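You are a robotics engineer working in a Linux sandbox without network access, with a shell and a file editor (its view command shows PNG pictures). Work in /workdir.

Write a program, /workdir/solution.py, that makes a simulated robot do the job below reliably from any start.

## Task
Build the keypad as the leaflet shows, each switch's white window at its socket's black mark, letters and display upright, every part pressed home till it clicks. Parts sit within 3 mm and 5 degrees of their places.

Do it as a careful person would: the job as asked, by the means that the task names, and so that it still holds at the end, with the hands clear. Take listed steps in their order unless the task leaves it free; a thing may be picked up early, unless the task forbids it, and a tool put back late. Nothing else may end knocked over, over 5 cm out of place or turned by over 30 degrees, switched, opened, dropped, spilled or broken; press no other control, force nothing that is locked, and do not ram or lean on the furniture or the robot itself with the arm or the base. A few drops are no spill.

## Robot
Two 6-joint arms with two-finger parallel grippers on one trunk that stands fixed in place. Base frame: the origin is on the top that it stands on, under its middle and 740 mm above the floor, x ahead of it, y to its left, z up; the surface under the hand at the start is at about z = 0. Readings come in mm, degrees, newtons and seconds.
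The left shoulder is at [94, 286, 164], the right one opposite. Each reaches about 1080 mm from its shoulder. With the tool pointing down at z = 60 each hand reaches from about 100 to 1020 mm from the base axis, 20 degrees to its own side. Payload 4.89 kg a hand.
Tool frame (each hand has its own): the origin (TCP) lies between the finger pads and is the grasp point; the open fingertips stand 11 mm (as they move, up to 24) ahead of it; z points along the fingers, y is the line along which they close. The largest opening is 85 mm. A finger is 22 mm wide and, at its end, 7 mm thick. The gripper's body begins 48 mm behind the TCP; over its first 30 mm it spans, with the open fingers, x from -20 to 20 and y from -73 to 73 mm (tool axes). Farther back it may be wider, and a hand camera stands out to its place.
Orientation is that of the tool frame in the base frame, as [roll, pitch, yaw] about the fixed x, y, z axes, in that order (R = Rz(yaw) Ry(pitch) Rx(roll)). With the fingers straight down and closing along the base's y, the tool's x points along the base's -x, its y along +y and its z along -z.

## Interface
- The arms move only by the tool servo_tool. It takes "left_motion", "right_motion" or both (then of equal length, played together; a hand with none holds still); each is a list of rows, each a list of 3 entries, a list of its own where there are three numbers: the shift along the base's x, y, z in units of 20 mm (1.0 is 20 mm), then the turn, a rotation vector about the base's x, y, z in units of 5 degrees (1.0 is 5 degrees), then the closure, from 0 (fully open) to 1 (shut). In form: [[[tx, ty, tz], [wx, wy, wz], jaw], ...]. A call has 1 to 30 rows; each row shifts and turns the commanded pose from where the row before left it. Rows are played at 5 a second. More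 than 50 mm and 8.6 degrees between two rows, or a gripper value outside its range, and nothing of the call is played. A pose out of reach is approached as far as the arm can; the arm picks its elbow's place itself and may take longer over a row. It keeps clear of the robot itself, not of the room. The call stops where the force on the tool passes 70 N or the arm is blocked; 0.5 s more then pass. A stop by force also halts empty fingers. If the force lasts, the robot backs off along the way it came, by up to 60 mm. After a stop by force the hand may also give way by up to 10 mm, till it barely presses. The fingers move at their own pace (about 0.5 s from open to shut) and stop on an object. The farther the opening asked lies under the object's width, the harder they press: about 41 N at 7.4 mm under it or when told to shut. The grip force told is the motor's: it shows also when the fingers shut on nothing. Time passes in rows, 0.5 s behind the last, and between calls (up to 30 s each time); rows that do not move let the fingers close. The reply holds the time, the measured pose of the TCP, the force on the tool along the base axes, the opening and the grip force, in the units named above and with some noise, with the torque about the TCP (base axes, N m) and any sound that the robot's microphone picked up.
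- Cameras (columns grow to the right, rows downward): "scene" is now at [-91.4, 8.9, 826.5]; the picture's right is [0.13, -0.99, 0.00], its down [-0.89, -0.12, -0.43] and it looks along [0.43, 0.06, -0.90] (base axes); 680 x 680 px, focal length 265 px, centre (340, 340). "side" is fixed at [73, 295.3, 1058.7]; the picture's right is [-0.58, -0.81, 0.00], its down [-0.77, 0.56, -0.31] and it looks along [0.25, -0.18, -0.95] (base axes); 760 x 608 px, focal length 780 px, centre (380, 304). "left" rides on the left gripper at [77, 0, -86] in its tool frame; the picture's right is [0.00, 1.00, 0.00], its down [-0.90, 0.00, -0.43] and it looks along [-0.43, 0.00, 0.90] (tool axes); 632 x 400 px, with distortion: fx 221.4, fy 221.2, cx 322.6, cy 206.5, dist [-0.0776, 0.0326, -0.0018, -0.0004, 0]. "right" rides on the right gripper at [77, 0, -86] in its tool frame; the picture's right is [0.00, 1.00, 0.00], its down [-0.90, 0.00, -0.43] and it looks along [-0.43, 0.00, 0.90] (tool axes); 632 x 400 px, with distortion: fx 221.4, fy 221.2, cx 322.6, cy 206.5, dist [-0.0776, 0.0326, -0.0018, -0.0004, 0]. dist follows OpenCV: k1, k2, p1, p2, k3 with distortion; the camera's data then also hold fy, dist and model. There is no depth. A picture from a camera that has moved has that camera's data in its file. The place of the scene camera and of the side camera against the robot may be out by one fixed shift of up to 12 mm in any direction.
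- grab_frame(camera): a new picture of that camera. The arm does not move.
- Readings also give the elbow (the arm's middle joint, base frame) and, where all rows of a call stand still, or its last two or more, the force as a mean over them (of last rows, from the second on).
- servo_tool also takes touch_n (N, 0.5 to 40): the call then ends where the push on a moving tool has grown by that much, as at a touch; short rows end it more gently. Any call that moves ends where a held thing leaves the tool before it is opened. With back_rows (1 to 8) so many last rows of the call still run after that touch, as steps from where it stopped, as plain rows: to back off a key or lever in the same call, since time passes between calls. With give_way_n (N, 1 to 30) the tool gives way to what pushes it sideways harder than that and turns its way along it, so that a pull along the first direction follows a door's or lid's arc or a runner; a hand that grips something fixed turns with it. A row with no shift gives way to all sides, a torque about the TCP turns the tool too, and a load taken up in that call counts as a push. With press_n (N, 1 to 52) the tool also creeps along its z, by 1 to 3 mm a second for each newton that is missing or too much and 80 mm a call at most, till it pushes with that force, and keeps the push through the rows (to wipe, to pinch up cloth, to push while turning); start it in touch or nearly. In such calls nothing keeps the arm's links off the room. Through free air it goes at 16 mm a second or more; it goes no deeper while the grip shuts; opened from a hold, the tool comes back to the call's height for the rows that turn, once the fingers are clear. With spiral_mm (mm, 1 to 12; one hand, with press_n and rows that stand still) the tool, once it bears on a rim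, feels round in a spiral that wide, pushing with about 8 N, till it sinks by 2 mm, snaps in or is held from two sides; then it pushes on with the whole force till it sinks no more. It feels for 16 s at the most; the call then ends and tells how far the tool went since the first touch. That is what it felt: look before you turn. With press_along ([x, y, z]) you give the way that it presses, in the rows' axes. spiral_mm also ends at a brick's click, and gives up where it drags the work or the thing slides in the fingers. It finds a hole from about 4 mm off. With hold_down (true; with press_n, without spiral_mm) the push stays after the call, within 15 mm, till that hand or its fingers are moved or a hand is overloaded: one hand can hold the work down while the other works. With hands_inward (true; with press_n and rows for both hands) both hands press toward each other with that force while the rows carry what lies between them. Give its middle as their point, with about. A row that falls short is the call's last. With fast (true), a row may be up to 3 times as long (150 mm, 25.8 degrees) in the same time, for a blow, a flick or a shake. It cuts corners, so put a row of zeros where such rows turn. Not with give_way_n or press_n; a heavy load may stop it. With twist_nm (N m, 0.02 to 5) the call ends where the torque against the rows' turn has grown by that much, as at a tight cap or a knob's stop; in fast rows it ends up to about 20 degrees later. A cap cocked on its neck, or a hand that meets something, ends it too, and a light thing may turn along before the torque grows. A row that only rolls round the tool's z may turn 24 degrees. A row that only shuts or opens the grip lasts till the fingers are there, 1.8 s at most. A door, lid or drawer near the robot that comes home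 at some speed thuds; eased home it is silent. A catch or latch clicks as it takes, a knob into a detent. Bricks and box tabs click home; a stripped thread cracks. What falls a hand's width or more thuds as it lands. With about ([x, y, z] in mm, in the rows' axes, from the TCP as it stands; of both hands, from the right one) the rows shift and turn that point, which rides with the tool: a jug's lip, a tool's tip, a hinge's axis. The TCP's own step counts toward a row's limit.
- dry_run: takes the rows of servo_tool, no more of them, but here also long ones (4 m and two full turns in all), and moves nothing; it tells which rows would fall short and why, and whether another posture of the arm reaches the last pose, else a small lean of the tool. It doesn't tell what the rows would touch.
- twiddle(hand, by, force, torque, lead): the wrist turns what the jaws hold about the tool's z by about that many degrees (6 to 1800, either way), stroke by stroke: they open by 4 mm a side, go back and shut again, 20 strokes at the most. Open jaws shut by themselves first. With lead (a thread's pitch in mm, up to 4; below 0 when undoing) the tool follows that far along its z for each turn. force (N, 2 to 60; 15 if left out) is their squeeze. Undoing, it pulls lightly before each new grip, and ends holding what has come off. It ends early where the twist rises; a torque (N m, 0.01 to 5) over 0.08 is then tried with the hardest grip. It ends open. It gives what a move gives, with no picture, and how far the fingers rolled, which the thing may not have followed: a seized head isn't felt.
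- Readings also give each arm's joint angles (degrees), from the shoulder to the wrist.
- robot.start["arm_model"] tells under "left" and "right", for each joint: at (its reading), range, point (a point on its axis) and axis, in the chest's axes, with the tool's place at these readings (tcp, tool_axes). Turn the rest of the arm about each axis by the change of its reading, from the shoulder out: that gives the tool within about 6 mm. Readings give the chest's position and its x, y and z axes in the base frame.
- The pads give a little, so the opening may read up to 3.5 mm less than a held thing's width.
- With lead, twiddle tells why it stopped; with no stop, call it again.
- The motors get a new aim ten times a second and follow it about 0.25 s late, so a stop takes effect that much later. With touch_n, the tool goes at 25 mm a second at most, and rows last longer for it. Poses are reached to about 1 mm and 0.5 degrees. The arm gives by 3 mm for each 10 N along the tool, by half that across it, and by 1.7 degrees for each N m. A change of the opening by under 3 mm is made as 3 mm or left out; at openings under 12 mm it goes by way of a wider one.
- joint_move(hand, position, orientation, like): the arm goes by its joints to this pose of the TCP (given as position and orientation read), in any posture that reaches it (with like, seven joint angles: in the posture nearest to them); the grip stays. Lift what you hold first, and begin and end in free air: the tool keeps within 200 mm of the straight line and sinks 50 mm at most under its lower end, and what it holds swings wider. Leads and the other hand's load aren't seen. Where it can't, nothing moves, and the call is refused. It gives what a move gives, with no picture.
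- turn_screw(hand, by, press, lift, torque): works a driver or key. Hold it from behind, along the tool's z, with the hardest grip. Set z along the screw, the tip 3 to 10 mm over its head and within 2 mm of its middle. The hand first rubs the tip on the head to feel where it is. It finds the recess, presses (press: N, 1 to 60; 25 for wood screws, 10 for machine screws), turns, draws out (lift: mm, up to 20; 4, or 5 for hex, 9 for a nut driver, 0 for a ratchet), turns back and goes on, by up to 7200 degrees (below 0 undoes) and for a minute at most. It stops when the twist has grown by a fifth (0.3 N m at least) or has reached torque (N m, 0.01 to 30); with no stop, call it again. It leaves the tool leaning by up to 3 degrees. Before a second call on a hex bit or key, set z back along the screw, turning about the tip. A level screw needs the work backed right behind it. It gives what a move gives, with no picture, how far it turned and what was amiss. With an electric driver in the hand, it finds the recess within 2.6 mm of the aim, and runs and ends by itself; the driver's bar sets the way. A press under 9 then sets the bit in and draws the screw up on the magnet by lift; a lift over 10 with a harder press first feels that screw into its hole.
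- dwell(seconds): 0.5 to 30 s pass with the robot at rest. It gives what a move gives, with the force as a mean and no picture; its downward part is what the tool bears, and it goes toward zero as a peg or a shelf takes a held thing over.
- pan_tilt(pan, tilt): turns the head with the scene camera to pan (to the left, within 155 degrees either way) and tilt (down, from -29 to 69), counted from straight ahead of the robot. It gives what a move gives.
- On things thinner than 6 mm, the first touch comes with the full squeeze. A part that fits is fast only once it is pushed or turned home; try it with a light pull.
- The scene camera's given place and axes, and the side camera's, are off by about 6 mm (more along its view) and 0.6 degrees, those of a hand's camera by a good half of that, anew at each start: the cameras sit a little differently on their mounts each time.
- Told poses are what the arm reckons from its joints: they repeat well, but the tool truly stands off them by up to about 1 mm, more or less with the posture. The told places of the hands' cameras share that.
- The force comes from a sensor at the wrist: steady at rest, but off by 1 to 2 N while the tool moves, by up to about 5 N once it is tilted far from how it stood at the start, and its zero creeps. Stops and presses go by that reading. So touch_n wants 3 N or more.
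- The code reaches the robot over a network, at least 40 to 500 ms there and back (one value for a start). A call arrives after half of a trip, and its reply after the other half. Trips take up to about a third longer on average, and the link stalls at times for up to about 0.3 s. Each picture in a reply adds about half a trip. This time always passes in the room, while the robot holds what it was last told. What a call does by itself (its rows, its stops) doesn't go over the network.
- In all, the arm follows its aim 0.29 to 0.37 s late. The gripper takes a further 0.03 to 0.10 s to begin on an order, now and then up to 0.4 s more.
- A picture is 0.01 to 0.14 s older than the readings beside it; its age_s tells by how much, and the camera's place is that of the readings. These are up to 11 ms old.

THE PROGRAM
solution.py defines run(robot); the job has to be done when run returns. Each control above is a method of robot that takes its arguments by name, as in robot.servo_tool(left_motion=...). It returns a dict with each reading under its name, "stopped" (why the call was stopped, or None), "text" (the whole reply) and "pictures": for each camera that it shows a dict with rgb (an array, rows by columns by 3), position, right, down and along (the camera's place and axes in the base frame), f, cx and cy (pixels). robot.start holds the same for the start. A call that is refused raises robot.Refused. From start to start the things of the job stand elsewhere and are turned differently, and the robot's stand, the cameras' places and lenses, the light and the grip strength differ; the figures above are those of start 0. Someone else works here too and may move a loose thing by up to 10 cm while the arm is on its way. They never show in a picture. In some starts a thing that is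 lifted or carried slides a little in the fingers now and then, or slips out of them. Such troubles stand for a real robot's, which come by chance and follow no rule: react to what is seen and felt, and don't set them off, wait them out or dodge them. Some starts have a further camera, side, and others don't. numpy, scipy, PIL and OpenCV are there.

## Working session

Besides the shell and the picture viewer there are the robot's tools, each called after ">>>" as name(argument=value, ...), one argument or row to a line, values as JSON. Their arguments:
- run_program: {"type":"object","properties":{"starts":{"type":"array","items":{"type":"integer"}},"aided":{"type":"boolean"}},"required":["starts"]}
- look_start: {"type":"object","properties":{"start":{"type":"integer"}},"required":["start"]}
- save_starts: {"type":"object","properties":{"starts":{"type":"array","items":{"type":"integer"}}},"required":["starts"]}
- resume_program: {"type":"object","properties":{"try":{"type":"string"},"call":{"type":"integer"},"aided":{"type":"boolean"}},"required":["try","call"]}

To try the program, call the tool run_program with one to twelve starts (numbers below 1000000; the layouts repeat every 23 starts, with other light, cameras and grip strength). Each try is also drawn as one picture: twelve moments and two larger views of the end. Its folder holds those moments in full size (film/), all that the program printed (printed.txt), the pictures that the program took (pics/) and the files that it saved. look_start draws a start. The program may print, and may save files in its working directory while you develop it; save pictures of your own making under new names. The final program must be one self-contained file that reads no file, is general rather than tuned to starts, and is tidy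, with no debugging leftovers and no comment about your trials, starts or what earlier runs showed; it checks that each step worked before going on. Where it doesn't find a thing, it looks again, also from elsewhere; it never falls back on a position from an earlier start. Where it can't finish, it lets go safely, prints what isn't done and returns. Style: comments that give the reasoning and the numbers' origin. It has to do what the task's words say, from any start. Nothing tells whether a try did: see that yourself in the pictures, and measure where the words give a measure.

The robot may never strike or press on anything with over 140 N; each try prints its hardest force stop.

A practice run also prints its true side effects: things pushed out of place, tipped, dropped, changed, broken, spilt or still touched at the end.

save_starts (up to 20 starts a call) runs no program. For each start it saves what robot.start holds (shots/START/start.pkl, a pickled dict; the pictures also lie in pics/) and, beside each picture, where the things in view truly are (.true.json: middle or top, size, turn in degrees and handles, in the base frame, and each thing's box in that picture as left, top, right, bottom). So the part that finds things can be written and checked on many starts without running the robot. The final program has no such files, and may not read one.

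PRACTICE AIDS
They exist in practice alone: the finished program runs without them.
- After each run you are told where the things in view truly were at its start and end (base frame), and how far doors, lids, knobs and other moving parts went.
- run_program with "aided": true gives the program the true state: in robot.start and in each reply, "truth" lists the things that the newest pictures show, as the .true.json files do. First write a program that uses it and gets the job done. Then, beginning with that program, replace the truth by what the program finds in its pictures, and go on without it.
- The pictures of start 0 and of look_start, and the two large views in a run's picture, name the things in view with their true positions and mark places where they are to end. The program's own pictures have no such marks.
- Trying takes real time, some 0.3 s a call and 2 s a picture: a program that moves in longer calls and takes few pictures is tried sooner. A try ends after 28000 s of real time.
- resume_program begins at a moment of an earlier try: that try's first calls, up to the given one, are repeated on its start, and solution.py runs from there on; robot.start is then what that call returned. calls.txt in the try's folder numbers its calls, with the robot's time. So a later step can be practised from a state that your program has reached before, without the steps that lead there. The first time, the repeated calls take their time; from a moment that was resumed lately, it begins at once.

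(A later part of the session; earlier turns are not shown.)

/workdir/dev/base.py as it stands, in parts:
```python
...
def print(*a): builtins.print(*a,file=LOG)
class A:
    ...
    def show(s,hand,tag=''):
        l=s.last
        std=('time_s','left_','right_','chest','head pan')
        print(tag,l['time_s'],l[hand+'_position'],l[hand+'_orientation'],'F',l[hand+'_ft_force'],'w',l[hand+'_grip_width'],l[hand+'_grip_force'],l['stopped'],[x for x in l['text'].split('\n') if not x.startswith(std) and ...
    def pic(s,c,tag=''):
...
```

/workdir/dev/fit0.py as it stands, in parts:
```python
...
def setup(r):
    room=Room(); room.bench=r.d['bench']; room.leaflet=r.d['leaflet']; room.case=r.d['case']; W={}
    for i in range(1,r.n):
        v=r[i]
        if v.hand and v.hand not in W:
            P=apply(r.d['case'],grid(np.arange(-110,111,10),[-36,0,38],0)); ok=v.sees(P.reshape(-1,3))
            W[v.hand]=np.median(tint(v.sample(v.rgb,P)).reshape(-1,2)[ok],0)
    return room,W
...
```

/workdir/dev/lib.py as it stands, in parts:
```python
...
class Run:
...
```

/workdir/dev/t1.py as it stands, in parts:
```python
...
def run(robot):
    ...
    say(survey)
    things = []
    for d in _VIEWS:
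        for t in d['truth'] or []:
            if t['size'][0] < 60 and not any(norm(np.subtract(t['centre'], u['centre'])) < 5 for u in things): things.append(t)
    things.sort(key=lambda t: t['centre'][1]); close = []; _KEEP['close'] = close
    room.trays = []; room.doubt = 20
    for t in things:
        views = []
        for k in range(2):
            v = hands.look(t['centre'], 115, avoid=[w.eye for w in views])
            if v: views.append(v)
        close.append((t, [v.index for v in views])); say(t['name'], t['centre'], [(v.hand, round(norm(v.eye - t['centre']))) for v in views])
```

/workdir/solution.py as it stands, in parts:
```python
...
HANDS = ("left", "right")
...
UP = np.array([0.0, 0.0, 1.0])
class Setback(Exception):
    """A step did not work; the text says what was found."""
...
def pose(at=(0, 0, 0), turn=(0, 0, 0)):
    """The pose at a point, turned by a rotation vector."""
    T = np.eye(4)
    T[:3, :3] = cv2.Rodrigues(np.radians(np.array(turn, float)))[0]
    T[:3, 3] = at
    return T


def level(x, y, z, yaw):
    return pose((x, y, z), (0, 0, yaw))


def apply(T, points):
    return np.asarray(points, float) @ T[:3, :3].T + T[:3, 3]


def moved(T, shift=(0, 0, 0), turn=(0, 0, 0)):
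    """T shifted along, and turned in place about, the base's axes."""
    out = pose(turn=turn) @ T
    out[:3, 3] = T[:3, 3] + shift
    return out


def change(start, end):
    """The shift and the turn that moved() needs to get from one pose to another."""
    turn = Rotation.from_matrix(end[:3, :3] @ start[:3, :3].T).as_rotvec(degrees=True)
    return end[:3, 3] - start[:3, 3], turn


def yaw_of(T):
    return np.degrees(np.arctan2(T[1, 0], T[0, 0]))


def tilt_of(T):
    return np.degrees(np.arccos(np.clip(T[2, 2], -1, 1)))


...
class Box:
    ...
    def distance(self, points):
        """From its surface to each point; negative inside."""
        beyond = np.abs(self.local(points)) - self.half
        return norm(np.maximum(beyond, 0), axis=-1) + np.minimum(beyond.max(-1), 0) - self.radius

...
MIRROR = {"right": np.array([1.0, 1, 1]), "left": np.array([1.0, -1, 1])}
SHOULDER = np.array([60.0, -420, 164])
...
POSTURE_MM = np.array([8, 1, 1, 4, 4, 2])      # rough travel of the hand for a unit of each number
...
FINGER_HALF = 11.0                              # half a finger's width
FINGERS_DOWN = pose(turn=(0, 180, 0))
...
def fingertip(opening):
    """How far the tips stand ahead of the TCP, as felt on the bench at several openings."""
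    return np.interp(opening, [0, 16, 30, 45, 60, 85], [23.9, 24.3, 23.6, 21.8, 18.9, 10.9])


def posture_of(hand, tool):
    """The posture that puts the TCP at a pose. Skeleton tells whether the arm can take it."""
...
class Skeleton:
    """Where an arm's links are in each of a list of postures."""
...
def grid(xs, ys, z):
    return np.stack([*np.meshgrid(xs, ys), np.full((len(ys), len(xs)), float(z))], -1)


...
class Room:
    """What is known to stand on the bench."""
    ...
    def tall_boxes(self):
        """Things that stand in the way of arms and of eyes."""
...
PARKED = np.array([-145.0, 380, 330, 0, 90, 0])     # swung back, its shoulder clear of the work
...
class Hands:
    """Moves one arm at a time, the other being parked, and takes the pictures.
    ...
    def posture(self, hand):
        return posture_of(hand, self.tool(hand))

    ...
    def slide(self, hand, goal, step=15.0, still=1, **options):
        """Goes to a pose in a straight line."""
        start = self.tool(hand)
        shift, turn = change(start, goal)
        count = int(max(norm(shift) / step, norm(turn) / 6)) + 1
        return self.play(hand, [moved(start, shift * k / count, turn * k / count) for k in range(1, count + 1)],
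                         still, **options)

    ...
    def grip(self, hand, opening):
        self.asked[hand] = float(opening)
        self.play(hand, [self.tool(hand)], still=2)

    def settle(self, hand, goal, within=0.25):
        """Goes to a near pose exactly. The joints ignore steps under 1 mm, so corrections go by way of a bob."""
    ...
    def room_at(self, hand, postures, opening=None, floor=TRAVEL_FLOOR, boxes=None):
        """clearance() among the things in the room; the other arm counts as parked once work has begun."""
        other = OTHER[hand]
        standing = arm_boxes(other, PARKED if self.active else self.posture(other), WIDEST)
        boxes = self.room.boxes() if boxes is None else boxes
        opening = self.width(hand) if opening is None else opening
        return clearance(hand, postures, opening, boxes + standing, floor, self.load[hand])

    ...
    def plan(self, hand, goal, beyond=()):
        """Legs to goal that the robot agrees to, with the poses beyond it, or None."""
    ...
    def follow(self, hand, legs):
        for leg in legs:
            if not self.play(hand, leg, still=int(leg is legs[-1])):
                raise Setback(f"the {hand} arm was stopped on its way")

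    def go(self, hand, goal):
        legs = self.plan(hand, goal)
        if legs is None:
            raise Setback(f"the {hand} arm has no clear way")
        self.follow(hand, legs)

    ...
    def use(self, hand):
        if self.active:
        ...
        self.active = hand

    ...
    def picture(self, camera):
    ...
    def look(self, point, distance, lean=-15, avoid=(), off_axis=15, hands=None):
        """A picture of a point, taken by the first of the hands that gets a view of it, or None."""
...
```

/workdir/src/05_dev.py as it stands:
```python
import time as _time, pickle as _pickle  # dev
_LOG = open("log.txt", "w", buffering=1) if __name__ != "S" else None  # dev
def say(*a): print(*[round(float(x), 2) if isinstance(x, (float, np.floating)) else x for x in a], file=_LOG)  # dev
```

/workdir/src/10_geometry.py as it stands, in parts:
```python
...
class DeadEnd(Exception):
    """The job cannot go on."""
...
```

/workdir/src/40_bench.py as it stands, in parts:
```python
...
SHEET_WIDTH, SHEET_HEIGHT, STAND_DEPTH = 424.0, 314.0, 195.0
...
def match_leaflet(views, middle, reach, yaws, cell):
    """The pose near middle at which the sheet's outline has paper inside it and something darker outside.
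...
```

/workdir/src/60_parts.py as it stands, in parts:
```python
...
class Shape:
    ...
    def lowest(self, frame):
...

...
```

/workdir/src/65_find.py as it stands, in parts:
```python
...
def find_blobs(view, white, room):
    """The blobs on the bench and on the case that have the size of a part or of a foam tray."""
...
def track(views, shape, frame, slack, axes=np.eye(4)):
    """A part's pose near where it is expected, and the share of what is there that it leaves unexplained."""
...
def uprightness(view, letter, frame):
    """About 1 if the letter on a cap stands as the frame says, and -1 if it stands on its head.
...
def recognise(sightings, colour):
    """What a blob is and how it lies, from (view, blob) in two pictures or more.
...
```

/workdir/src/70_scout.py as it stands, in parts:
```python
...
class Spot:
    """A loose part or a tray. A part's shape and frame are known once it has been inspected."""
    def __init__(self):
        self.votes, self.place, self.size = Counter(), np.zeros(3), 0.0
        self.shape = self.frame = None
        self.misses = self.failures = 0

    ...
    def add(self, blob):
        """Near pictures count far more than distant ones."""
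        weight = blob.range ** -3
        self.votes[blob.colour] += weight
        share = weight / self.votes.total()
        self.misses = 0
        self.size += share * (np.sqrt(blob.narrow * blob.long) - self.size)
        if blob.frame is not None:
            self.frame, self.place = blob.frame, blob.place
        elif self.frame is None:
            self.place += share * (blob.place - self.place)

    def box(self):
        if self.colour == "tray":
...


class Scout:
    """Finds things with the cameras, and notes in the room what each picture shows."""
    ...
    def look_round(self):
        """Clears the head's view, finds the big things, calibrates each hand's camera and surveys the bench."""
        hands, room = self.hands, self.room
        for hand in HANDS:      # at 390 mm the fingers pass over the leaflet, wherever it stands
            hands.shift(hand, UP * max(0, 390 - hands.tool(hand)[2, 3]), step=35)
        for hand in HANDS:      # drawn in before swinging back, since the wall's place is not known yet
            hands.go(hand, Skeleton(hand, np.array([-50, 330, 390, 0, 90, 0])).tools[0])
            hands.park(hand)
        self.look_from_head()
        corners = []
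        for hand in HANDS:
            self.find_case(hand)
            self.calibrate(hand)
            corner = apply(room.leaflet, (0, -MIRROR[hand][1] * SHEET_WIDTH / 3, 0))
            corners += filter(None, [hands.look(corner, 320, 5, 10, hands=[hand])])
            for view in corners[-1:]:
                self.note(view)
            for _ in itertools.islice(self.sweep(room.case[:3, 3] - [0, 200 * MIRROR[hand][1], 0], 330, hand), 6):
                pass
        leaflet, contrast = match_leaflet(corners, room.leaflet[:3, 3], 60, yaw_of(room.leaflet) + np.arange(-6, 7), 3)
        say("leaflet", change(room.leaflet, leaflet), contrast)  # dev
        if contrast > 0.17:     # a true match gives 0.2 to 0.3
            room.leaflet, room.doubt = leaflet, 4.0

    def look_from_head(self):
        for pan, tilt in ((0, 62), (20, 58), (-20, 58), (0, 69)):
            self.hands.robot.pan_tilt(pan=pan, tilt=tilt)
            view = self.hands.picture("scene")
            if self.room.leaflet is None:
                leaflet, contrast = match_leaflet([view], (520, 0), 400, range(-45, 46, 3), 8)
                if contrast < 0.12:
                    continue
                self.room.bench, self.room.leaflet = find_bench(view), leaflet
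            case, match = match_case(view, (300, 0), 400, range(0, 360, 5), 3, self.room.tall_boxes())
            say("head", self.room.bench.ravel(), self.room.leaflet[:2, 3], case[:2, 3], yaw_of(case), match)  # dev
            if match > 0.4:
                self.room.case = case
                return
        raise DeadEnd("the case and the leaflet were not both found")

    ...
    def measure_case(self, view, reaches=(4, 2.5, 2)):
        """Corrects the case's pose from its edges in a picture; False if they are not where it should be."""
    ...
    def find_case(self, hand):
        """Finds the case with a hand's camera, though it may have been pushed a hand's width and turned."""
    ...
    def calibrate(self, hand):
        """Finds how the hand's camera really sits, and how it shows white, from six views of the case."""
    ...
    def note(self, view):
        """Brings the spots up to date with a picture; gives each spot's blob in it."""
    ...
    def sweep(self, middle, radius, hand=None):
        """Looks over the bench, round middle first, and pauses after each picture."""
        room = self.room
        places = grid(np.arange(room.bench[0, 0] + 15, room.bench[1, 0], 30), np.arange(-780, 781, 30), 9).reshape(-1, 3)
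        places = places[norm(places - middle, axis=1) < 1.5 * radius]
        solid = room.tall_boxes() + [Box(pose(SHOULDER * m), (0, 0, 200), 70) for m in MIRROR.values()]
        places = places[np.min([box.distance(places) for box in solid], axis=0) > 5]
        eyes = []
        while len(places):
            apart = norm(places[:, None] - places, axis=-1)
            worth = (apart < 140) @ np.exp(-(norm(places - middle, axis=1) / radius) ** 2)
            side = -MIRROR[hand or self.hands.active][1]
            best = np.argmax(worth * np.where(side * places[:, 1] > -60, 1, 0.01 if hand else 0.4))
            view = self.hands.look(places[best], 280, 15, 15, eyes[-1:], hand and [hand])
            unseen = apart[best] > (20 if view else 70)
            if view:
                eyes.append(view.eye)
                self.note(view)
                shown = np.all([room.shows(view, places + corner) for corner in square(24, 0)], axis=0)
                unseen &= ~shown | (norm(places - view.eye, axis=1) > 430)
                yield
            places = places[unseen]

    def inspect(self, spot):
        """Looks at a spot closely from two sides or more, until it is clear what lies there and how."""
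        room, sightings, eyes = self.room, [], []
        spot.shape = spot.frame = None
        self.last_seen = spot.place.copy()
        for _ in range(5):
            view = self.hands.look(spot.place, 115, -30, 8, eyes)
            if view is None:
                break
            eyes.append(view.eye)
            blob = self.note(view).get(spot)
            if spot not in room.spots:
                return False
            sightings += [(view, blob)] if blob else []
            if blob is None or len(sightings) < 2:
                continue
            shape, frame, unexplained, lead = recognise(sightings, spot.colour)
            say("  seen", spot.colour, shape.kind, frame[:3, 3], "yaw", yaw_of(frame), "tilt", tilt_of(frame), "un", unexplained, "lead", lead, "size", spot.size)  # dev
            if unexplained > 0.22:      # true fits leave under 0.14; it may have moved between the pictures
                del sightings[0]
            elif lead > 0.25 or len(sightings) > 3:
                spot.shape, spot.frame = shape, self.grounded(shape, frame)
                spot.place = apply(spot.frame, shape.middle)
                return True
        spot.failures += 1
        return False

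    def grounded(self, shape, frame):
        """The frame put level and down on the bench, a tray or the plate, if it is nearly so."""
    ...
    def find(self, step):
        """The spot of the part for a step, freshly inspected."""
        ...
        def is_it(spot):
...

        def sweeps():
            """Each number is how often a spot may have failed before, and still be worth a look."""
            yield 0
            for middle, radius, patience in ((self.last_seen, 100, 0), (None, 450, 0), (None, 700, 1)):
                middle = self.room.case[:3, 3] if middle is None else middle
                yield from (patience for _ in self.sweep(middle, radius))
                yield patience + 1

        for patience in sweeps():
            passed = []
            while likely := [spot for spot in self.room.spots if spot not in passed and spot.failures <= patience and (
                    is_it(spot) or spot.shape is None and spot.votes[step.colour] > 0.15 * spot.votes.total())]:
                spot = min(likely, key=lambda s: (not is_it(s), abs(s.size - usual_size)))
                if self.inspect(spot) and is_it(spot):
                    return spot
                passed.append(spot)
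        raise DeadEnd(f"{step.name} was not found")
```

```bash
cd /workdir; python - <<'E'
p='/workdir/src/70_scout.py'; s=open(p).read()
s=s.replace("self.misses = self.failures = 0","self.misses = 0\n        self.failed = []        # tool poses from which it could not be taken")
s=s.replace("        spot.failures += 1\n","")
old=s[s.index('        def sweeps():'):]
new='''        def sweeps():
            """Each number is how often a spot may have been looked at in vain, and still be worth a look."""
            yield 0
            for middle, radius, patience in ((self.last_seen, 100, 0), (None, 450, 0), (None, 700, 1)):
                middle = self.room.case[:3, 3] if middle is None else middle
                yield from (patience for _ in self.sweep(middle, radius))
                yield patience + 1

        looks = Counter()
        for patience in sweeps():
            while likely := [spot for spot in self.room.spots if looks[spot] <= patience and (
                    is_it(spot) or (patience or not spot.shape) and spot.votes[step.colour] > 0.15 * spot.votes.total())]:
                spot = min(likely, key=lambda s: (not is_it(s), abs(s.size - usual_size)))
                if self.inspect(spot) and is_it(spot):
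                    return spot
                looks[spot] += 1
        raise DeadEnd(f"{step.name} was not found")
'''
s=s.replace(old,new); open(p,'w').write(s)
E
cat > src/80_grasp.py <<'E'


# ------------------------------------------------------------------ choosing a grasp
# A hold is a part's pose in the tool frame. Parts are always taken and set down straight from above,
# by way of a gate: the same pose, high enough for the hand's camera to see both part and place.

FINGER_PLAY = 4.5       # between each finger and the part as the hand comes down, and as it leaves
Grasp = namedtuple("Grasp", "hand hold width rest")     # rest: the pose to set it down in; None if it can be fitted


def gate(tool):
    return moved(tool, 40 * UP)


def home_poses(room, step):
    """Where a part is to end; a round one may be turned any way."""
    spins = range(0, 360, 15) if step.shape.round else (0,)
    return [room.case @ level(*step.at, SEATS[step.shape.kind].home, spin) for spin in spins]


def width_in(shape, hold):
    return np.ptp(apply(hold, shape.corners)[:, 1])


def fitting_holds(shape):
    """The holds in which a part can be pressed home, each with a cost.

    There is no room for fingers between the keys, so these close across the row. A lean gives
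    the pads less of the part, and a switch has only 5 mm to offer them.
    """
    seat = SEATS[shape.kind]
    spins = range(0, 360, 15) if shape.round else (0, 90, 180, 270) if shape is DISPLAY else (0, 180)
    for spin, lean in itertools.product(spins, (0,) if shape is SWITCH else (0, -10, 10)):
        tool = pose((seat.aside, 0, seat.grip + 0.5 * FINGER_HALF * abs(np.sin(np.radians(lean))))) @ level(
            0, 0, 0, spin) @ pose(turn=(0, lean, 0)) @ FINGERS_DOWN
        width = width_in(shape, inv(tool))
        yield inv(tool @ pose((0, 0, -fingertip(width)))), 4 * abs(lean) + 2 * width


def carrying_holds(shape, frame):
    """Holds in which to move a part that cannot be fitted as it lies, each with a resting pose and a cost.

    With the fingers closing along the line that it has tipped about, a change of the hand's lean
    sets it down more upright. Any other hold only gets it out of a tight corner.
    """
    middle, tilt = apply(frame, shape.middle), tilt_of(frame)
    tipped = 10 < tilt < 170
    heading = np.degrees(np.arctan2(frame[1, 2], frame[0, 2])) if tipped else yaw_of(frame)
    for yaw, lean, aside in itertools.product(range(0, 360, 15), (0, -14, 14, -27, 27, -39, 39, -50, 50), (0, -4, 4)):
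        is_square = yaw % 90 == 0 or shape.round and not tipped
        tool = level(*middle, heading + yaw) @ pose(turn=(0, lean, 0)) @ FINGERS_DOWN
        hold = inv(tool) @ frame
        can_turn = is_square and (yaw % 180 == 0 or not tipped)
        for new_tilt in [t for t in shape.tilts if can_turn and 10 < tilt - t < 105] + [tilt]:
            turn = (new_tilt - tilt) * (-1 if tipped and yaw else 1)
            if abs(lean + turn) > 56:
                continue
            # Both poses with the part's middle at the origin, to see how deep the fingers may go.
            tools = [pose(turn=(0, angle, 0)) @ FINGERS_DOWN for angle in (lean, lean + turn)]
            deepest = min((-shape.lowest(t @ hold) - 2 + aside * t[2, 0] - FINGER_HALF * abs(t[2, 0])) / -t[2, 2]
                          for t in tools)
            left_to_do = 0 if new_tilt < 10 else 0.7 if new_tilt < 45 else 1.2 if new_tilt < 110 else 2.2
            for depth in {min(deepest, most) for most in (3.0, -2.5)} if deepest > -3 else ():
                shifted = pose((-aside, 0, fingertip(width_in(shape, hold)) - depth)) @ hold
                rest = moved(tools[1] @ hold, -shape.lowest(tools[1] @ hold) * UP)
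                yield shifted, rest, (150 * left_to_do + 200 * (not is_square) + max(abs(lean), abs(lean + turn))
                                      + 12 * (3 - depth) + 2 * abs(aside) + width_in(shape, hold))


class Planner:
    """Chooses the hand, the hold and, where a part must be turned or moved first, a place for that."""

    def __init__(self, hands):
        self.hands, self.room = hands, hands.room

    def room_for(self, hand, tools, opening, boxes):
        """The room that the arm has at each tool pose and at its gate."""
        postures = np.array([posture_of(hand, t) for tool in tools for t in (tool, gate(tool))])
        return self.hands.room_at(hand, postures, opening, 1.0, boxes).reshape(-1, 2).min(1)

    def travel(self, hand, tools):
        return np.array([norm((posture_of(hand, tool) - self.hands.posture(hand)) * POSTURE_MM) for tool in tools])

    def homes(self, hand, step, hold):
        """The part's poses at home that the hand can give it, the best first."""
        homes = home_poses(self.room, step)
        tools = [home @ inv(hold) for home in homes]
        room = self.room_for(hand, tools, width_in(step.shape, hold) + 2 * FINGER_PLAY, self.room.tall_boxes())
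        order = np.argsort(0.02 * self.travel(hand, tools) - np.minimum(room, 15))
        return [homes[k] for k in order if room[k] > 0]

    def resting_poses(self, hand, shape, hold, rest, near):
        """Free places on the bench, within easy reach of both arms, to set a part down in the pose rest."""
        places = grid(np.arange(200, 601, 25), np.arange(-450, 451, 25), 9).reshape(-1, 3)
        tall = self.room.tall_boxes()
        free = np.min([box.distance(places) - 70 * any(box.frame is t.frame for t in tall) for box in
                       self.room.boxes()[len(tall):] + tall]
                      + [norm(places - SHOULDER * m * [1, 1, 0], axis=1) - 230 for m in MIRROR.values()], axis=0)
        cost = 0.3 * norm(places - near, axis=1) + 0.1 * np.abs(places[:, 1]) - 6 * np.minimum(free, 65)
        places = [places[k] for k in np.argsort(cost)[:40:3] if free[k] > 30]
        rests = [level(*place[:2], 0, yaw) @ rest for place in places for yaw in range(0, 360, 30)]
        if not rests:
            return []
        tools = [rest @ inv(hold) for rest in rests]
        room = self.room_for(hand, tools, width_in(shape, hold) + 2 * FINGER_PLAY, self.room.boxes())
        leans = np.array([np.abs(posture_of(hand, tool)[3:] - [0, 90, 0]) @ [1, 1.5, 0.2] for tool in tools])
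        order = np.argsort(np.arange(len(rests)) // 12 * 10 + leans + 0.03 * self.travel(hand, tools))
        return [rests[k] for k in order if room[k] > 0]

    def grasps(self, spot, step):
        """The grasps that there is room for, the best first."""
        shape, frame, boxes = spot.shape, spot.frame, self.room.boxes(but=spot)
        fitting = [(hold, None, cost) for hold, cost in fitting_holds(shape)] * bool(tilt_of(frame) < 45)
        for options in (fitting, carrying_holds(shape, frame)):
            options, ranked = list(options), []
            tools = np.array([frame @ inv(hold) for hold, _, _ in options]).reshape(-1, 4, 4)
            widths = np.array([width_in(shape, hold) for hold, _, _ in options])
            costs = np.array([cost for _, _, cost in options])
            for failed in spot.failed:
                costs += 120 * (np.einsum("nij,ij->n", tools[:, :3, :3], failed[:3, :3]) > 2.95)
            for hand, width in itertools.product(HANDS, set(np.ceil(widths))):
                chosen = np.flatnonzero(np.ceil(widths) == width)
                room = self.room_for(hand, tools[chosen], width + 2 * FINGER_PLAY, boxes)
                extra = 40 * (hand != self.hands.active) - 4 * np.minimum(room, 5) + 0.01 * self.travel(hand, tools[chosen])
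                ranked += [(costs[k] + more, hand, k) for k, more, fits in zip(chosen, extra, room > 0) if fits]
            for cost, hand, k in sorted(ranked):
                hold, rest, _ = options[k]
                if rest is None and cost < 260 and self.homes(hand, step, hold):
                    yield Grasp(hand, hold, widths[k], None)
                elif rest is not None and self.resting_poses(hand, shape, hold, rest, spot.place):
                    yield Grasp(hand, hold, widths[k], rest)
E
cat > src/90_job.py <<'E'


# ------------------------------------------------------------------------- the job

TOUCH = 5.0             # N; the wrist's reading is off by up to 2 N while it moves
HELD_PUSH = 36.0        # N; beyond some 40 N a part slides up between the pads
HARDEST_PUSH = 56.0     # N; push fits take up to 45 N, and the robot stops itself at 70
GIVE = 0.4              # mm that the arm yields for each newton of a push


class Job:
    """Builds the keypad a part at a time; a step that fails is undone and begun anew."""

    def __init__(self, robot):
        self.room = Room()
        self.hands = Hands(robot, self.room)
        self.scout, self.planner = Scout(self.hands), Planner(self.hands)
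        self.shape = self.hold = None       # of the part in the hand
        self.done = []

    def build(self):
        self.scout.look_round()
        for step in STEPS:
            self.fit(step)
            self.done.append(step)

    def fit(self, step):
        for _ in range(14):
            try:
                say("==", step.name, "t", self.hands.reply["time_s"])  # dev
                grasp = self.pick(self.scout.find(step), step)
                if grasp.rest is None:
                    return self.insert(step)
                self.set_down(step.colour, grasp.rest)
            except Setback as setback:
                print(f"{step.name}: {setback}")
                say("SETBACK", setback)  # dev
                self.recover(step)
        raise DeadEnd(f"{step.name} could not be fitted")

    def recover(self, step):
        """Gets the hand up and empty again."""
        hands, hand = self.hands, self.hands.active
        self.scout.last_seen = hands.tool(hand)[:3, 3] * [1, 1, 0]
        if self.hold is not None and not self.is_holding():
            self.forget_part()
        hands.shift(hand, UP * max(0, 75 - hands.tool(hand)[2, 3]), step=8)
        for _ in range(3):
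            try:
                if self.hold is not None and self.is_holding():
                    frame = hands.tool(hand) @ self.hold
                    frame[:3, 3] -= apply(frame, self.shape.middle)
                    self.set_down(step.colour, moved(frame, -self.shape.lowest(frame) * UP))
                self.forget_part()
                return hands.grip(hand, AJAR)
            except Setback as setback:
                print(f"{step.name}: {setback}")
                say("SETBACK2", setback)  # dev
        raise DeadEnd(f"{step.name} could not be set down")

    # -- taking and setting down

    def is_holding(self):
        return self.hands.asked[self.hands.active] == 0 and self.hands.width(self.hands.active) > 8

    def forget_part(self):
        self.shape = self.hold = self.hands.load[self.hands.active] = None

    def go_to_gate(self, hand, tools):
        """Goes to the gate of the first of the poses that the arm can get to; gives its number."""
        for number, tool in enumerate(itertools.islice(tools, 6)):
            if legs := self.hands.plan(hand, gate(tool), beyond=[tool]):
                self.hands.follow(hand, legs)
                return number
        raise Setback("the arm has no way there")

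    def pick(self, spot, step):
        """Takes up a part in the best way that the arm agrees to, and gives that grasp."""
        hands, shape = self.hands, spot.shape
        for grasp in itertools.islice(self.planner.grasps(spot, step), 10):
            hand, tool = grasp.hand, spot.frame @ inv(grasp.hold)
            hands.use(hand)
            spot.failed.append(tool)
            if legs := hands.plan(hand, gate(tool), beyond=[tool]):
                break
        else:
            raise Setback("the fingers have no room round it")
        say("  grasp", hand, posture_of(hand, tool).round(), "width", grasp.width, "rest", None if grasp.rest is None else tilt_of(grasp.rest))  # dev
        hands.follow(hand, legs)
        hands.grip(hand, grasp.width + 2 * FINGER_PLAY)

        # A last look from the gate: it may have been moved, and the arm errs differently in each posture.
        view = hands.picture(hand)
        self.scout.note(view)
        frame, unexplained = track([view], shape, spot.frame, (1.5, 1.5, 0, 0, 0, 0 if shape.round else 3))
        say("  pre", *change(spot.frame, frame), "un", unexplained)  # dev
        _DBG.append((view.index, shape, frame))  # dev
        tool = frame @ inv(grasp.hold)
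        if unexplained > 0.3 or norm(change(spot.frame, frame)[0]) > 3.5:
            spot.failed.pop()
            raise Setback("it is no longer where it was")
        if self.planner.room_for(hand, [tool], hands.width(hand), self.room.boxes(but=spot))[0] < -1.5:
            raise Setback("something is in the fingers' way")
        hands.settle(hand, moved(tool, 18 * UP), 0.4)
        if not hands.slide(hand, tool, step=4, touch_n=TOUCH) and hands.tool(hand)[2, 3] > tool[2, 3] + 1.2:
            raise Setback("a finger met something")
        say("  at", *change(tool, hands.tool(hand)), hands.force(hand))  # dev
        hands.grip(hand, 0)
        say("  width", hands.width(hand), hands.reply[hand + "_grip_force"], hands.force(hand))  # dev
        if not -4.5 < hands.width(hand) - grasp.width < 1.5:     # the pads give by up to 3.5 mm
            hands.grip(hand, grasp.width + 2 * FINGER_PLAY)
            raise Setback("the fingers did not close on it squarely")
        # The pads have centred and squared it; along the fingers it is where it was.
        hold = grasp.hold.copy()
        hold[[0, 2], 3] = (inv(hands.tool(hand)) @ frame)[[0, 2], 3]
        self.shape, self.hold = shape, hold
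        hands.load[hand] = (apply(hold, shape.middle), shape.radius)
        if spot in self.room.spots:
            self.room.spots.remove(spot)
        hands.shift(hand, 8 * UP, step=3, still=0)
        hands.slide(hand, gate(tool), step=10)
        self.check_hold(hands.picture(hand))
        return grasp

    def check_hold(self, view):
        """Measures how the part sits between the fingers."""
        if not self.is_holding():
            raise Setback("it slipped out of the fingers")
        before = view.tool @ self.hold
        frame, unexplained = track([view], self.shape, before, (1.5, 1, 0.3, 0, 1.5, 0), view.tool)
        hold = inv(view.tool) @ frame
        say("  hold", apply(hold, self.shape.middle) - apply(self.hold, self.shape.middle), change(self.hold, hold)[1], "un", unexplained)  # dev
        _DBG.append((view.index, self.shape, frame))  # dev
        if unexplained > 0.4:
            raise Setback("it does not sit in the fingers as it should")
        self.hold = hold

    def let_go(self):
        """Opens the fingers a little and draws them up."""
        hands, hand = self.hands, self.hands.active
        hands.grip(hand, hands.width(hand) + 2 * FINGER_PLAY)
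        self.forget_part()
        hands.shift(hand, 40 * UP, step=8)
        hands.asked[hand] = AJAR

    def set_down(self, colour, rest):
        """Puts the part on a free piece of the bench, in the pose rest but for place and yaw."""
        hands, hand, shape = self.hands, self.hands.active, self.shape
        for _ in range(3):
            rests = self.planner.resting_poses(hand, shape, self.hold, rest, hands.tool(hand)[:3, 3])[::3]
            frame = rests[self.go_to_gate(hand, (r @ inv(self.hold) for r in rests))]
            view = hands.picture(hand)
            self.scout.note(view)
            self.check_hold(view)
            if min(box.distance(frame[:3, 3]) for box in self.room.boxes()) > 25:
                break
        else:
            raise Setback("there is no free place for it")
        tool = frame @ inv(self.hold)
        hands.settle(hand, moved(tool, 6 * UP), 1)
        hands.slide(hand, moved(tool, -5 * UP), step=1, touch_n=TOUCH - 1.5)
        say("  down", *change(tool, hands.tool(hand)), hands.force(hand), hands.reply["stopped"])  # dev
        spot = Spot()
        spot.votes[colour], spot.place = 1e-7, apply(frame, shape.middle)
        spot.shape = shape
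        self.room.spots.append(spot)
        self.let_go()

    # -- fitting

    def press(self, most, deepest):
        """Pushes straight down in steps of 5 N. Tells "snap", "sank" (without a snap), or "firm".

        The arm yields sideways as it pushes, which would drag the case, so that is steered against.
        deepest is the lowest that the TCP may go.
        """
        hands, hand = self.hands, self.hands.active
        snaps, offset, result = hands.snaps, np.zeros(3), "firm"
        unloaded, start = hands.force(hand), hands.tool(hand)[:3, 3]
        for _ in range(20):
            force, height = hands.force(hand) - unloaded, hands.tool(hand)[2, 3]
            if force[2] > most or height < deepest:
                break
            shift = np.r_[0.15 * force[:2], -2.0]
            offset += shift
            went = hands.shift(hand, shift)
            say("    push", hands.tool(hand)[:3, 3] - start, hands.force(hand) - unloaded, hands.width(hand), hands.snaps - snaps)  # dev
            if hands.snaps > snaps:
                result = "snap"
                break
            if not went:
                return result
            if force[2] > 3 and height - hands.tool(hand)[2, 3] > 0.65:
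                result = "sank"
                break
        hands.shift(hand, hands.tool(hand)[:3, 3] - start - offset)
        return result

    def feel_down(self, goal, seat):
        """Lowers the held part from just over its rim till it touches; gives its height over home."""
        hands, hand = self.hands, self.hands.active
        hands.settle(hand, moved(goal, (seat.rim + 3.5) * UP))
        hands.slide(hand, moved(goal, -2 * UP), step=1, touch_n=TOUCH)
        if not self.is_holding():
            raise Setback("it slipped out of the fingers")
        say("  touch", *change(goal, hands.tool(hand)), hands.force(hand))  # dev
        return hands.tool(hand)[2, 3] - goal[2, 3]

    def insert(self, step):
        hands, hand, room, seat = self.hands, self.hands.active, self.room, SEATS[step.shape.kind]
        for _ in range(3):
            homes = self.planner.homes(hand, step, self.hold)
            home = inv(room.case) @ homes[self.go_to_gate(hand, (h @ inv(self.hold) for h in homes))]
            view = hands.picture(hand)
            self.check_hold(view)
            if self.scout.measure_case(view):
                break
            self.scout.find_case(hand)
        else:
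            raise Setback("the case cannot be made out")
        snaps = hands.snaps
        for number, shift in enumerate([(0, 0), (0, 0), (1.2, 0), (-1.2, 0), (0, 1.1), (0, -1.1), (2.4, 0), (-2.4, 0)]):
            goal = room.case @ pose((*shift, 0)) @ home @ inv(self.hold)
            if self.feel_down(goal, seat) < (seat.rest + seat.rim) / 2:
                break
            if number == 0:
                view = hands.picture(hand)
                self.check_hold(view)
                self.scout.measure_case(view)
            hands.shift(hand, 4 * UP)
        else:
            raise Setback("it does not go into its place")
        result = "snap" if hands.snaps > snaps else self.press(HELD_PUSH, goal[2, 3] - 3)
        if result == "sank":
            result = self.press(HELD_PUSH, goal[2, 3] - 3) if step.shape.letter not in ("H", "S") else result
        say("  RESULT", result, "h", hands.tool(hand)[2, 3] - goal[2, 3])  # dev
        if result != "snap" and step.shape.kind in ("switch", "cap"):
            raise Setback("it did not click")
        self.let_go()
        room.fitted[step.at] = step.shape.half * [1, 1, 2] + [0, 0, seat.home]
        view = hands.picture(hand)
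        frame, unexplained = track([view], step.shape, room.case @ home, (2, 2, 0, 0, 0, 3))
        say("  after", *change(room.case @ home, frame), "un", unexplained)  # dev
        _DBG.append((view.index, step.shape, frame))  # dev


def run(robot):
    job = Job(robot)
    try:
        job.build()
    except (Setback, DeadEnd) as trouble:
        print(f"Stopped: {trouble}.")
        say("STOPPED", trouble)  # dev
    print("Not fitted:", [step.name for step in STEPS if step not in job.done])
E
cat >> src/05_dev.py <<'E'
_DBG = []  # dev
E
cat > dev/wrap.py <<'E'


# ---- dev wrapper: keeps every view for offline work
np.set_printoptions(precision=1, suppress=True, linewidth=200)
_VIEWS = []
_picture = Hands.picture
def _keep(self, camera):
    v = _picture(self, camera)
    d = dict(v.__dict__); d['blockers'] = [b.__dict__ for b in v.blockers]
    d['rgb'] = cv2.imencode('.png', v.rgb)[1]; d['truth'] = getattr(self.robot, '_truth', None); d['width'] = self.width(v.hand or 'left')
    d['case'] = self.room.case; d['fitted'] = dict(self.room.fitted)
    v.index = len(_VIEWS); _VIEWS.append(d); say('  pic', v.index, camera, 'call', self.robot.calls)
    return v
Hands.picture = _keep
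_init = Job.__init__
def _note_job(self, robot): _init(self, robot); _KEEP['job'] = self
Job.__init__ = _note_job
class _Spy:
    def __init__(s, r): s._r = r; s.start = r.start; s.Refused = r.Refused; s._truth = None; s.calls = 0
    def __getattr__(s, n):
        f = getattr(s._r, n)
        def g(**k):
            s.calls += 1; r = f(**k)
            if n == 'grab_frame': s._truth = r.get('truth')
            h = [l for l in r['text'].split('\n') if l.startswith('heard') or 'left the' in l or 'slid' in l]
            if h: say('      !', s.calls, h)
            return r
        return g
_run = run; _T0 = _time.time(); _KEEP = {}
def run(robot):
    try: _run(_Spy(robot))
    except Exception:
        import traceback; say('CRASH', traceback.format_exc()); raise
    finally:
        j = _KEEP.pop('job'); names = {id(s): n for n, s in dict(CAPS, switch=SWITCH, display=DISPLAY, knob=KNOB).items()}
        _pickle.dump(dict(views=_VIEWS, mount=j.hands.mount, case=j.room.case, leaflet=j.room.leaflet, bench=j.room.bench, white=j.scout.white,
                          dbg=[(i, names[id(s)], f) for i, s, f in _DBG]), open('views.pkl', 'wb')); say('real', _time.time() - _T0, 'cpu', _time.process_time())
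E
cat > dev/build.sh <<'E'
#!/bin/bash
cd /workdir; cat src/*.py dev/wrap.py > solution.py; python -m pyflakes solution.py 2>/dev/null; python -c "import ast;ast.parse(open('solution.py').read())"
E
chmod +x dev/build.sh; dev/build.sh
cat > dev/plan0.py <<'E'
from fit0 import *
class R: start={}
def mk(n):
    r=Run('016_start'+n); room,W=setup(r); room.doubt=10; h=Hands(R,room); h.active='left'
    for hand in HANDS:
        T=Skeleton(hand,PARKED).tools[0]; R.start.update({hand+'_position':T[:3,3],hand+'_orientation':Rotation.from_matrix(T[:3,:3]).as_euler('xyz',degrees=True),hand+'_grip_width':30})
    sc=Scout(h); sc.white=W
    for i in range(1,31): sc.note(r[i])
    return r,room,h,sc
if __name__=='__main__':
  for n in sys.argv[1:]:
    r,room,h,sc=mk(n); P=Planner(h); print(n,[(s.colour,round(s.size)) for s in room.spots])
    for t,I in r.d['close']:
        spot=min((s for s in room.spots if s.colour!='tray'),key=lambda s:norm(s.place-t['centre']))
        S_=[(r[i],b) for i in I for b in find_blobs(r[i],sc.white[r[i].hand],room) if norm(b.place-t['centre'])<14]
        if len(S_)<2: continue
        sh,F,un,lead=recognise(S_,spot.colour); spot.shape,spot.frame=sh,sc.grounded(sh,F); step=[s for s in STEPS if s.shape is sh and s.colour==spot.colour][0]
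        t0=time.time(); g=next(P.grasps(spot,step),None)
        print(' ',step.name,spot.frame[:3,3].round(),'tilt %.0f'%tilt_of(F),'lead %.2f'%lead,g and (g.hand,posture_of(g.hand,spot.frame@inv(g.hold)).round(),g.rest is not None and 'rest %.0f'%tilt_of(g.rest)),'%.1fs'%(time.time()-t0))
E
cd dev; python plan0.py 1 9 2>&1 | sed 's/array//g' | cut -c1-330
```

```text
1 [('purple', 20), ('yellow', 24), ('green', 20), ('yellow', 19), ('teal', 16), ('blue', 17), ('orange', 17), ('black', 31), ('red', 18), ('pink', 19), ('pink', 21), ('blue', 19), ('yellow', 18), ('purple', 17), ('tray', 84), ('white', 19), ('green', 17), ('tray', 85), ('orange', 20), ('yellow', 25), ('red', 20)]
  the red cap [ 399. -370.    0.] tilt 2 lead 3.13 ('left', ([  58.,  850.,   27.,    0.,   90., -117.]), False) 0.0s
  the blue cap [ 309. -284.    0.] tilt 1 lead 2.01 ('left', ([ 60., 735.,  27.,  -0.,  90.,  76.]), False) 0.0s
  the pink cap [ 359. -264.    0.] tilt 1 lead 0.79 ('left', ([ 56., 732.,  27.,  -0.,  90., -57.]), False) 0.0s
  the white cap [ 287. -229.    0.] tilt 1 lead 0.91 ('left', ([ 60., 675.,  27.,   0.,  90.,  94.]), False) 0.0s
  the green cap [ 466. -103.    0.] tilt 0 lead 1.00 ('left', ([ 40., 646.,  27.,  -0.,  90., -49.]), False) 0.0s
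  the display [441.  -9.   0.] tilt 2 lead 0.73 ('left', ([ 35., 558.,  29.,  -0.,  90., -75.]), False) 0.1s
  the yellow cap [258.  -6.   0.] tilt 1 lead 2.10 ('left', ([ 48., 447.,  27.,  -0.,  90., -20.]), False) 0.0s
  the blue switch [268. 207.   0.] tilt 0 lead 5.38 ('left', ([ 19., 267.,  34.,  -0.,  90., -30.]), False) 0.0s
  the red switch [347. 219.   0.] tilt 1 lead 5.38 ('left', ([ 12., 324.,  34.,  -0.,  90.,  51.]), False) 0.0s
  the teal switch [195. 227.   0.] tilt 0 lead 5.15 ('right', ([ 67., 649.,  34.,  -0.,  90., -36.]), False) 0.0s
  the purple switch [198. 301.   0.] tilt 1 lead 3.96 ('right', ([ 69., 723.,  34.,  -0.,  90., -34.]), False) 0.0s
  the yellow switch [177. 390.   0.] tilt 1 lead 1.87 ('left', ([-15., 194.,  30.,  21., 107., 144.]), 'rest 0') 3.6s
  the pink switch [373. 413.   6.] tilt 79 lead 0.30 ('left', ([-25., 272.,  29.,   0.,  90.,  87.]), 'rest 79') 3.4s
  the green switch [433. 413.   0.] tilt 1 lead 4.05 ('left', ([-20., 347.,  34.,  -0.,  90.,  -1.]), False) 0.0s
9 [('green', 20), ('teal', 16), ('blue', 16), ('orange', 17), ('white', 20), ('purple', 20), ('yellow', 24), ('yellow', 20), ('black', 30), ('red', 20), ('blue', 19), ('yellow', 25), ('purple', 18), ('tray', 83), ('orange', 19), ('pink', 17), ('green', 17), ('red', 17), ('yellow', 14), ('tray', 83), ('pink', 21)]
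  the blue cap [ 368. -311.    0.] tilt 1 lead 1.58 ('left', ([ 57., 780.,  27.,  -0.,  90., -57.]), False) 0.0s
  the display [ 565. -243.    0.] tilt 1 lead 1.90 ('left', ([ 47., 832.,  28.,   1., 100.,  93.]), False) 0.1s
  the red cap [ 215. -235.    0.] tilt 1 lead 4.07 ('left', ([ 65., 663.,  27.,  -0.,  90., -20.]), False) 0.0s
  the pink cap [ 162. -219.    0.] tilt 1 lead 0.64 ('left', ([ 69., 631.,  27.,  -0.,  90.,  20.]), False) 0.0s
  the green cap [ 403. -120.    0.] tilt 1 lead 0.93 ('left', ([ 46., 627.,  27.,   0.,  90.,  96.]), False) 0.1s
  the yellow cap [252. -83.   0.] tilt 0 lead 1.66 ('left', ([ 55., 519.,  27.,  -0.,  90.,  36.]), False) 0.0s
  the orange cap [ 86. -11.   0.] tilt 1 lead 0.71 ('left', ([  61.,  496.,   29.,   24.,   78., -155.]), 'rest 0') 2.1s
  the white cap [447.  15.   0.] tilt 0 lead 1.00 ('left', ([ 33., 545.,  27.,   0.,  90.,  91.]), False) 0.0s
  the orange switch [387. 253.   0.] tilt 1 lead 1.19 ('left', ([  5., 341.,  34.,  -0.,  90., -43.]), False) 0.0s
  the blue switch [222. 267.   6.] tilt 1 lead 3.18 ('right', ([ 66., 692.,  40.,  -0.,  90., -38.]), False) 0.0s
  the red switch [502. 288.   0.] tilt 2 lead 4.58 ('left', ([ -0., 440.,  34.,  -0.,  90.,  57.]), False) 0.0s
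  the yellow switch [206. 335.   6.] tilt 1 lead 0.68 ('right', ([ 69., 756.,  40.,  -0.,  90., -34.]), False) 0.0s
  the teal switch [162. 333.   6.] tilt 76 lead 0.32 ('left', ([ -1., 248.,  28.,  38., 101., 166.]), 'rest 76') 3.8s
  the green switch [439. 392.   0.] tilt 0 lead 3.71 ('left', ([-17., 355.,  34.,  -0.,  90., -60.]), False) 0.0s
```

```bash
cd /workdir; python - <<'E'
p='/workdir/src/80_grasp.py'; s=open(p).read()
s=s.replace('''                extra = 40 * (hand != self.hands.active) - 4 * np.minimum(room, 5) + 0.01 * self.travel(hand, tools[chosen])
''','''                reach = norm(spot.place - SHOULDER * MIRROR[hand])      # a stretched arm is less exact
                extra = (30 * (hand != self.hands.active) + 0.3 * max(0, reach - 550) - 4 * np.minimum(room, 5)
                         + 0.01 * self.travel(hand, tools[chosen]))
''')
open(p,'w').write(s)
E
dev/build.sh
```

```text
(no output)
```

>>> run_program(
  starts=[46,47],
  aided=true,
)

```text
start 46: the program crashed; ended at 184 s after 105 calls; force stops 0; side effects: none; picture: runs/017_start46/film.png
truly, at the start (base frame, mm): keypad case middle [287.0, 22.0, 18.0], turned -97.0 degrees; key switch middle [468.0, 334.0, 9.0], turned -165.0 degrees; key switch middle [247.0, 447.0, 9.0], turned -139.0 degrees; key switch middle [337.0, 383.0, 9.0], turned -139.0 degrees; key switch middle [166.0, 240.0, 9.0], turned -48.0 degrees; key switch middle [149.0, 319.0, 9.0], turned -55.0 degrees; key switch middle [374.0, 218.0, 15.0], turned -64.0 degrees; key switch middle [36.0, 295.0, 9.0], turned 113.0 degrees; key switch middle [357.0, 465.0, 9.0], turned 24.0 degrees; score display middle [398.0, -28.0, 6.0], turned 128.0 degrees; tall keycap middle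 [376.0, -368.0, 6.0], turned 51.0 degrees; tall keycap middle [93.0, -243.0, 6.0], turned -40.0 degrees; tall keycap middle [189.0, 7.0, 6.0], turned 138.0 degrees; tall keycap middle [304.0, -260.0, 6.0], turned 76.0 degrees; tall keycap middle [539.0, -240.0, 6.0], turned -153.0 degrees; tall keycap middle [304.0, -300.0, 6.0], turned 132.0 degrees
truly, at the end (base frame, mm): keypad case middle [287.0, 22.0, 18.0], turned -97.0 degrees; key switch middle [468.0, 334.0, 9.0], turned -165.0 degrees; key switch middle [247.0, 447.0, 9.0], turned -139.0 degrees; key switch middle [337.0, 383.0, 9.0], turned -139.0 degrees; key switch middle [166.0, 240.0, 9.0], turned -48.0 degrees; key switch middle [149.0, 319.0, 9.0], turned -55.0 degrees; key switch middle [374.0, 218.0, 15.0], turned -64.0 degrees; key switch middle [36.0, 295.0, 9.0], turned 113.0 degrees; key switch middle [357.0, 465.0, 9.0], turned 24.0 degrees; score display middle [398.0, -28.0, 6.0], turned 128.0 degrees; tall keycap middle [376.0, -368.0, 6.0], turned 51.0 degrees; tall keycap middle [93.0, -243.0, 6.0], turned -40.0 degrees; tall keycap middle [189.0, 7.0, 6.0], turned 138.0 degrees; tall keycap middle [304.0, -260.0, 6.0], turned 76.0 degrees; tall keycap middle [539.0, -240.0, 6.0], turned -153.0 degrees; tall keycap middle [304.0, -300.0, 6.0], turned 132.0 degrees
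Traceback (most recent call last):
  File "solution.py", line 1805, in run
    try: _run(_Spy(robot))
         ~~~~^^^^^^^^^^^^^
  File "solution.py", line 1770, in run
    job.build()
    ~~~~~~~~~^^
  File "solution.py", line 1542, in build
    self.scout.look_round()
    ~~~~~~~~~~~~~~~~~~~~~^^
  File "solution.py", line 1198, in look_round
    leaflet, contrast = match_leaflet(corners, room.leaflet[:3, 3], 60, yaw_of(room.leaflet) + np.arange(-6, 7), 3)
                        ~~~~~~~~~~~~~^^^^^^^^^^^^^^^^^^^^^^^^^^^^^^^^^^^^^^^^^^^^^^^^^^^^^^^^^^^^^^^^^^^^^^^^^^^^^^
  File "solution.py", line 427, in match_leaflet
    scores = np.hstack(contrasts).sum(1) / max(np.hstack(contrasts).shape[1], 20)
             ~~~~~~~~~^^^^^^^^^^^
ValueError: need at least one array to concatenate

start 47: the program crashed; ended at 177 s after 98 calls; force stops 0; side effects: none; picture: runs/017_start47/film.png
truly, at the start (base frame, mm): keypad case middle [345.0, 14.0, 18.0], turned 93.0 degrees; key switch middle [348.0, 219.0, 9.0], turned 39.0 degrees; key switch middle [178.0, 390.0, 9.0], turned 155.0 degrees; key switch middle [433.0, 413.0, 9.0], turned -160.0 degrees; key switch middle [268.0, 207.0, 9.0], turned -49.0 degrees; key switch middle [199.0, 300.0, 9.0], turned 103.0 degrees; key switch middle [415.0, 219.0, 9.0], turned 149.0 degrees; key switch middle [196.0, 227.0, 9.0], turned 102.0 degrees; key switch middle [366.0, 410.0, 8.0], turned -66.0 degrees; score display middle [440.0, -9.0, 6.0], turned 70.0 degrees; tall keycap middle [309.0, -285.0, 6.0], turned -165.0 degrees; tall keycap middle [287.0, -229.0, 6.0], turned -147.0 degrees; tall keycap middle [359.0, -264.0, 6.0], turned 67.0 degrees; tall keycap middle [258.0, -6.0, 6.0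], turned 111.0 degrees; tall keycap middle [466.0, -103.0, 6.0], turned 91.0 degrees; tall keycap middle [400.0, -370.0, 6.0], turned 6.0 degrees
truly, at the end (base frame, mm): keypad case middle [345.0, 14.0, 18.0], turned 93.0 degrees; key switch middle [348.0, 219.0, 9.0], turned 39.0 degrees; key switch middle [178.0, 390.0, 9.0], turned 155.0 degrees; key switch middle [433.0, 413.0, 9.0], turned -160.0 degrees; key switch middle [268.0, 207.0, 9.0], turned -49.0 degrees; key switch middle [199.0, 300.0, 9.0], turned 103.0 degrees; key switch middle [415.0, 219.0, 9.0], turned 149.0 degrees; key switch middle [196.0, 227.0, 9.0], turned 102.0 degrees; key switch middle [366.0, 410.0, 8.0], turned -66.0 degrees; score display middle [440.0, -9.0, 6.0], turned 70.0 degrees; tall keycap middle [309.0, -285.0, 6.0], turned -165.0 degrees; tall keycap middle [287.0, -229.0, 6.0], turned -147.0 degrees; tall keycap middle [359.0, -264.0, 6.0], turned 67.0 degrees; tall keycap middle [258.0, -6.0, 6.0], turned 111.0 degrees; tall keycap middle [466.0, -103.0, 6.0], turned 91.0 degrees; tall keycap middle [400.0, -370.0, 6.0], turned 6.0 degrees
Traceback (most recent call last):
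  File "solution.py", line 1805, in run
    try: _run(_Spy(robot))
         ~~~~^^^^^^^^^^^^^
  File "solution.py", line 1770, in run
    job.build()
    ~~~~~~~~~^^
  File "solution.py", line 1542, in build
    self.scout.look_round()
    ~~~~~~~~~~~~~~~~~~~~~^^
  File "solution.py", line 1198, in look_round
    leaflet, contrast = match_leaflet(corners, room.leaflet[:3, 3], 60, yaw_of(room.leaflet) + np.arange(-6, 7), 3)
                        ~~~~~~~~~~~~~^^^^^^^^^^^^^^^^^^^^^^^^^^^^^^^^^^^^^^^^^^^^^^^^^^^^^^^^^^^^^^^^^^^^^^^^^^^^^^
  File "solution.py", line 427, in match_leaflet
    scores = np.hstack(contrasts).sum(1) / max(np.hstack(contrasts).shape[1], 20)
             ~~~~~~~~~^^^^^^^^^^^
ValueError: need at least one array to concatenate
```

```bash
cd /workdir; grep -v ' pic ' runs/017_start46/log.txt | cut -c1-170 | head -20; python - <<'E'
p='/workdir/src/70_scout.py'; s=open(p).read()
old=s[s.index('        corners = []'):s.index('    def look_from_head')]
new='''        views = []
        for hand in HANDS:
            side = -MIRROR[hand][1]
            self.find_case(hand)
            self.calibrate(hand)
            views += itertools.islice(self.sweep(room.case[:3, 3] + [0, 200 * side, 0], 330, hand), 6)
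            views.append(hands.look(apply(room.leaflet, (-60, side * SHEET_WIDTH / 3, 0)), 300, 5, 10, hands=[hand]))
        leaflet, contrast = match_leaflet([view for view in views if view], room.leaflet[:3, 3], 60,
                                          yaw_of(room.leaflet) + np.arange(-6, 7), 3)
        say("leaflet", change(room.leaflet, leaflet), contrast)  # dev
        if contrast > 0.17:     # a true match gives 0.2 to 0.3
            room.leaflet, room.doubt = leaflet, 4.0

'''
s=s.replace(old,new).replace("and pauses after each picture.","and gives each picture as it is taken.").replace("                yield\n","                yield view\n")
open(p,'w').write(s)
E
dev/build.sh
```

```text
head [-110. -765.  765.  825.] [488.  32.] [298.   23.3] -95.0 0.86
  find case 0.84
   case 0.45 0.81 1.42 0.09 share 0.98
left calibrated [287.4  21.8  21.9] -96.92 1.0 [ 2.3 -3.   0.8] [-0.4  0.1  0.1]
  find case 0.87
   case 0.35 0.56 3.87 0.25 share 1.0
right calibrated [287.   21.7  21.9] -96.88 0.99 [ 0.3 -2.6  3.6] [-0.4 -0.2  0.1]
CRASH Traceback (most recent call last):
  File "solution.py", line 1805, in run
    try: _run(_Spy(robot))
         ~~~~^^^^^^^^^^^^^
  File "solution.py", line 1770, in run
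    job.build()
    ~~~~~~~~~^^
  File "solution.py", line 1542, in build
    self.scout.look_round()
    ~~~~~~~~~~~~~~~~~~~~~^^
  File "solution.py", line 1198, in look_round
    leaflet, contrast = match_leaflet(corners, room.leaflet[:3, 3], 60, yaw_of(room.leaflet) + np.arange(-6, 7), 3)
                        ~~~~~~~~~~~~~^^^^^^^^^^^^^^^^^^^^^^^^^^^^^^^^^^^^^^^^^^^^^^^^^^^^^^^^^^^^^^^^^^^^^^^^^^^^^^
```

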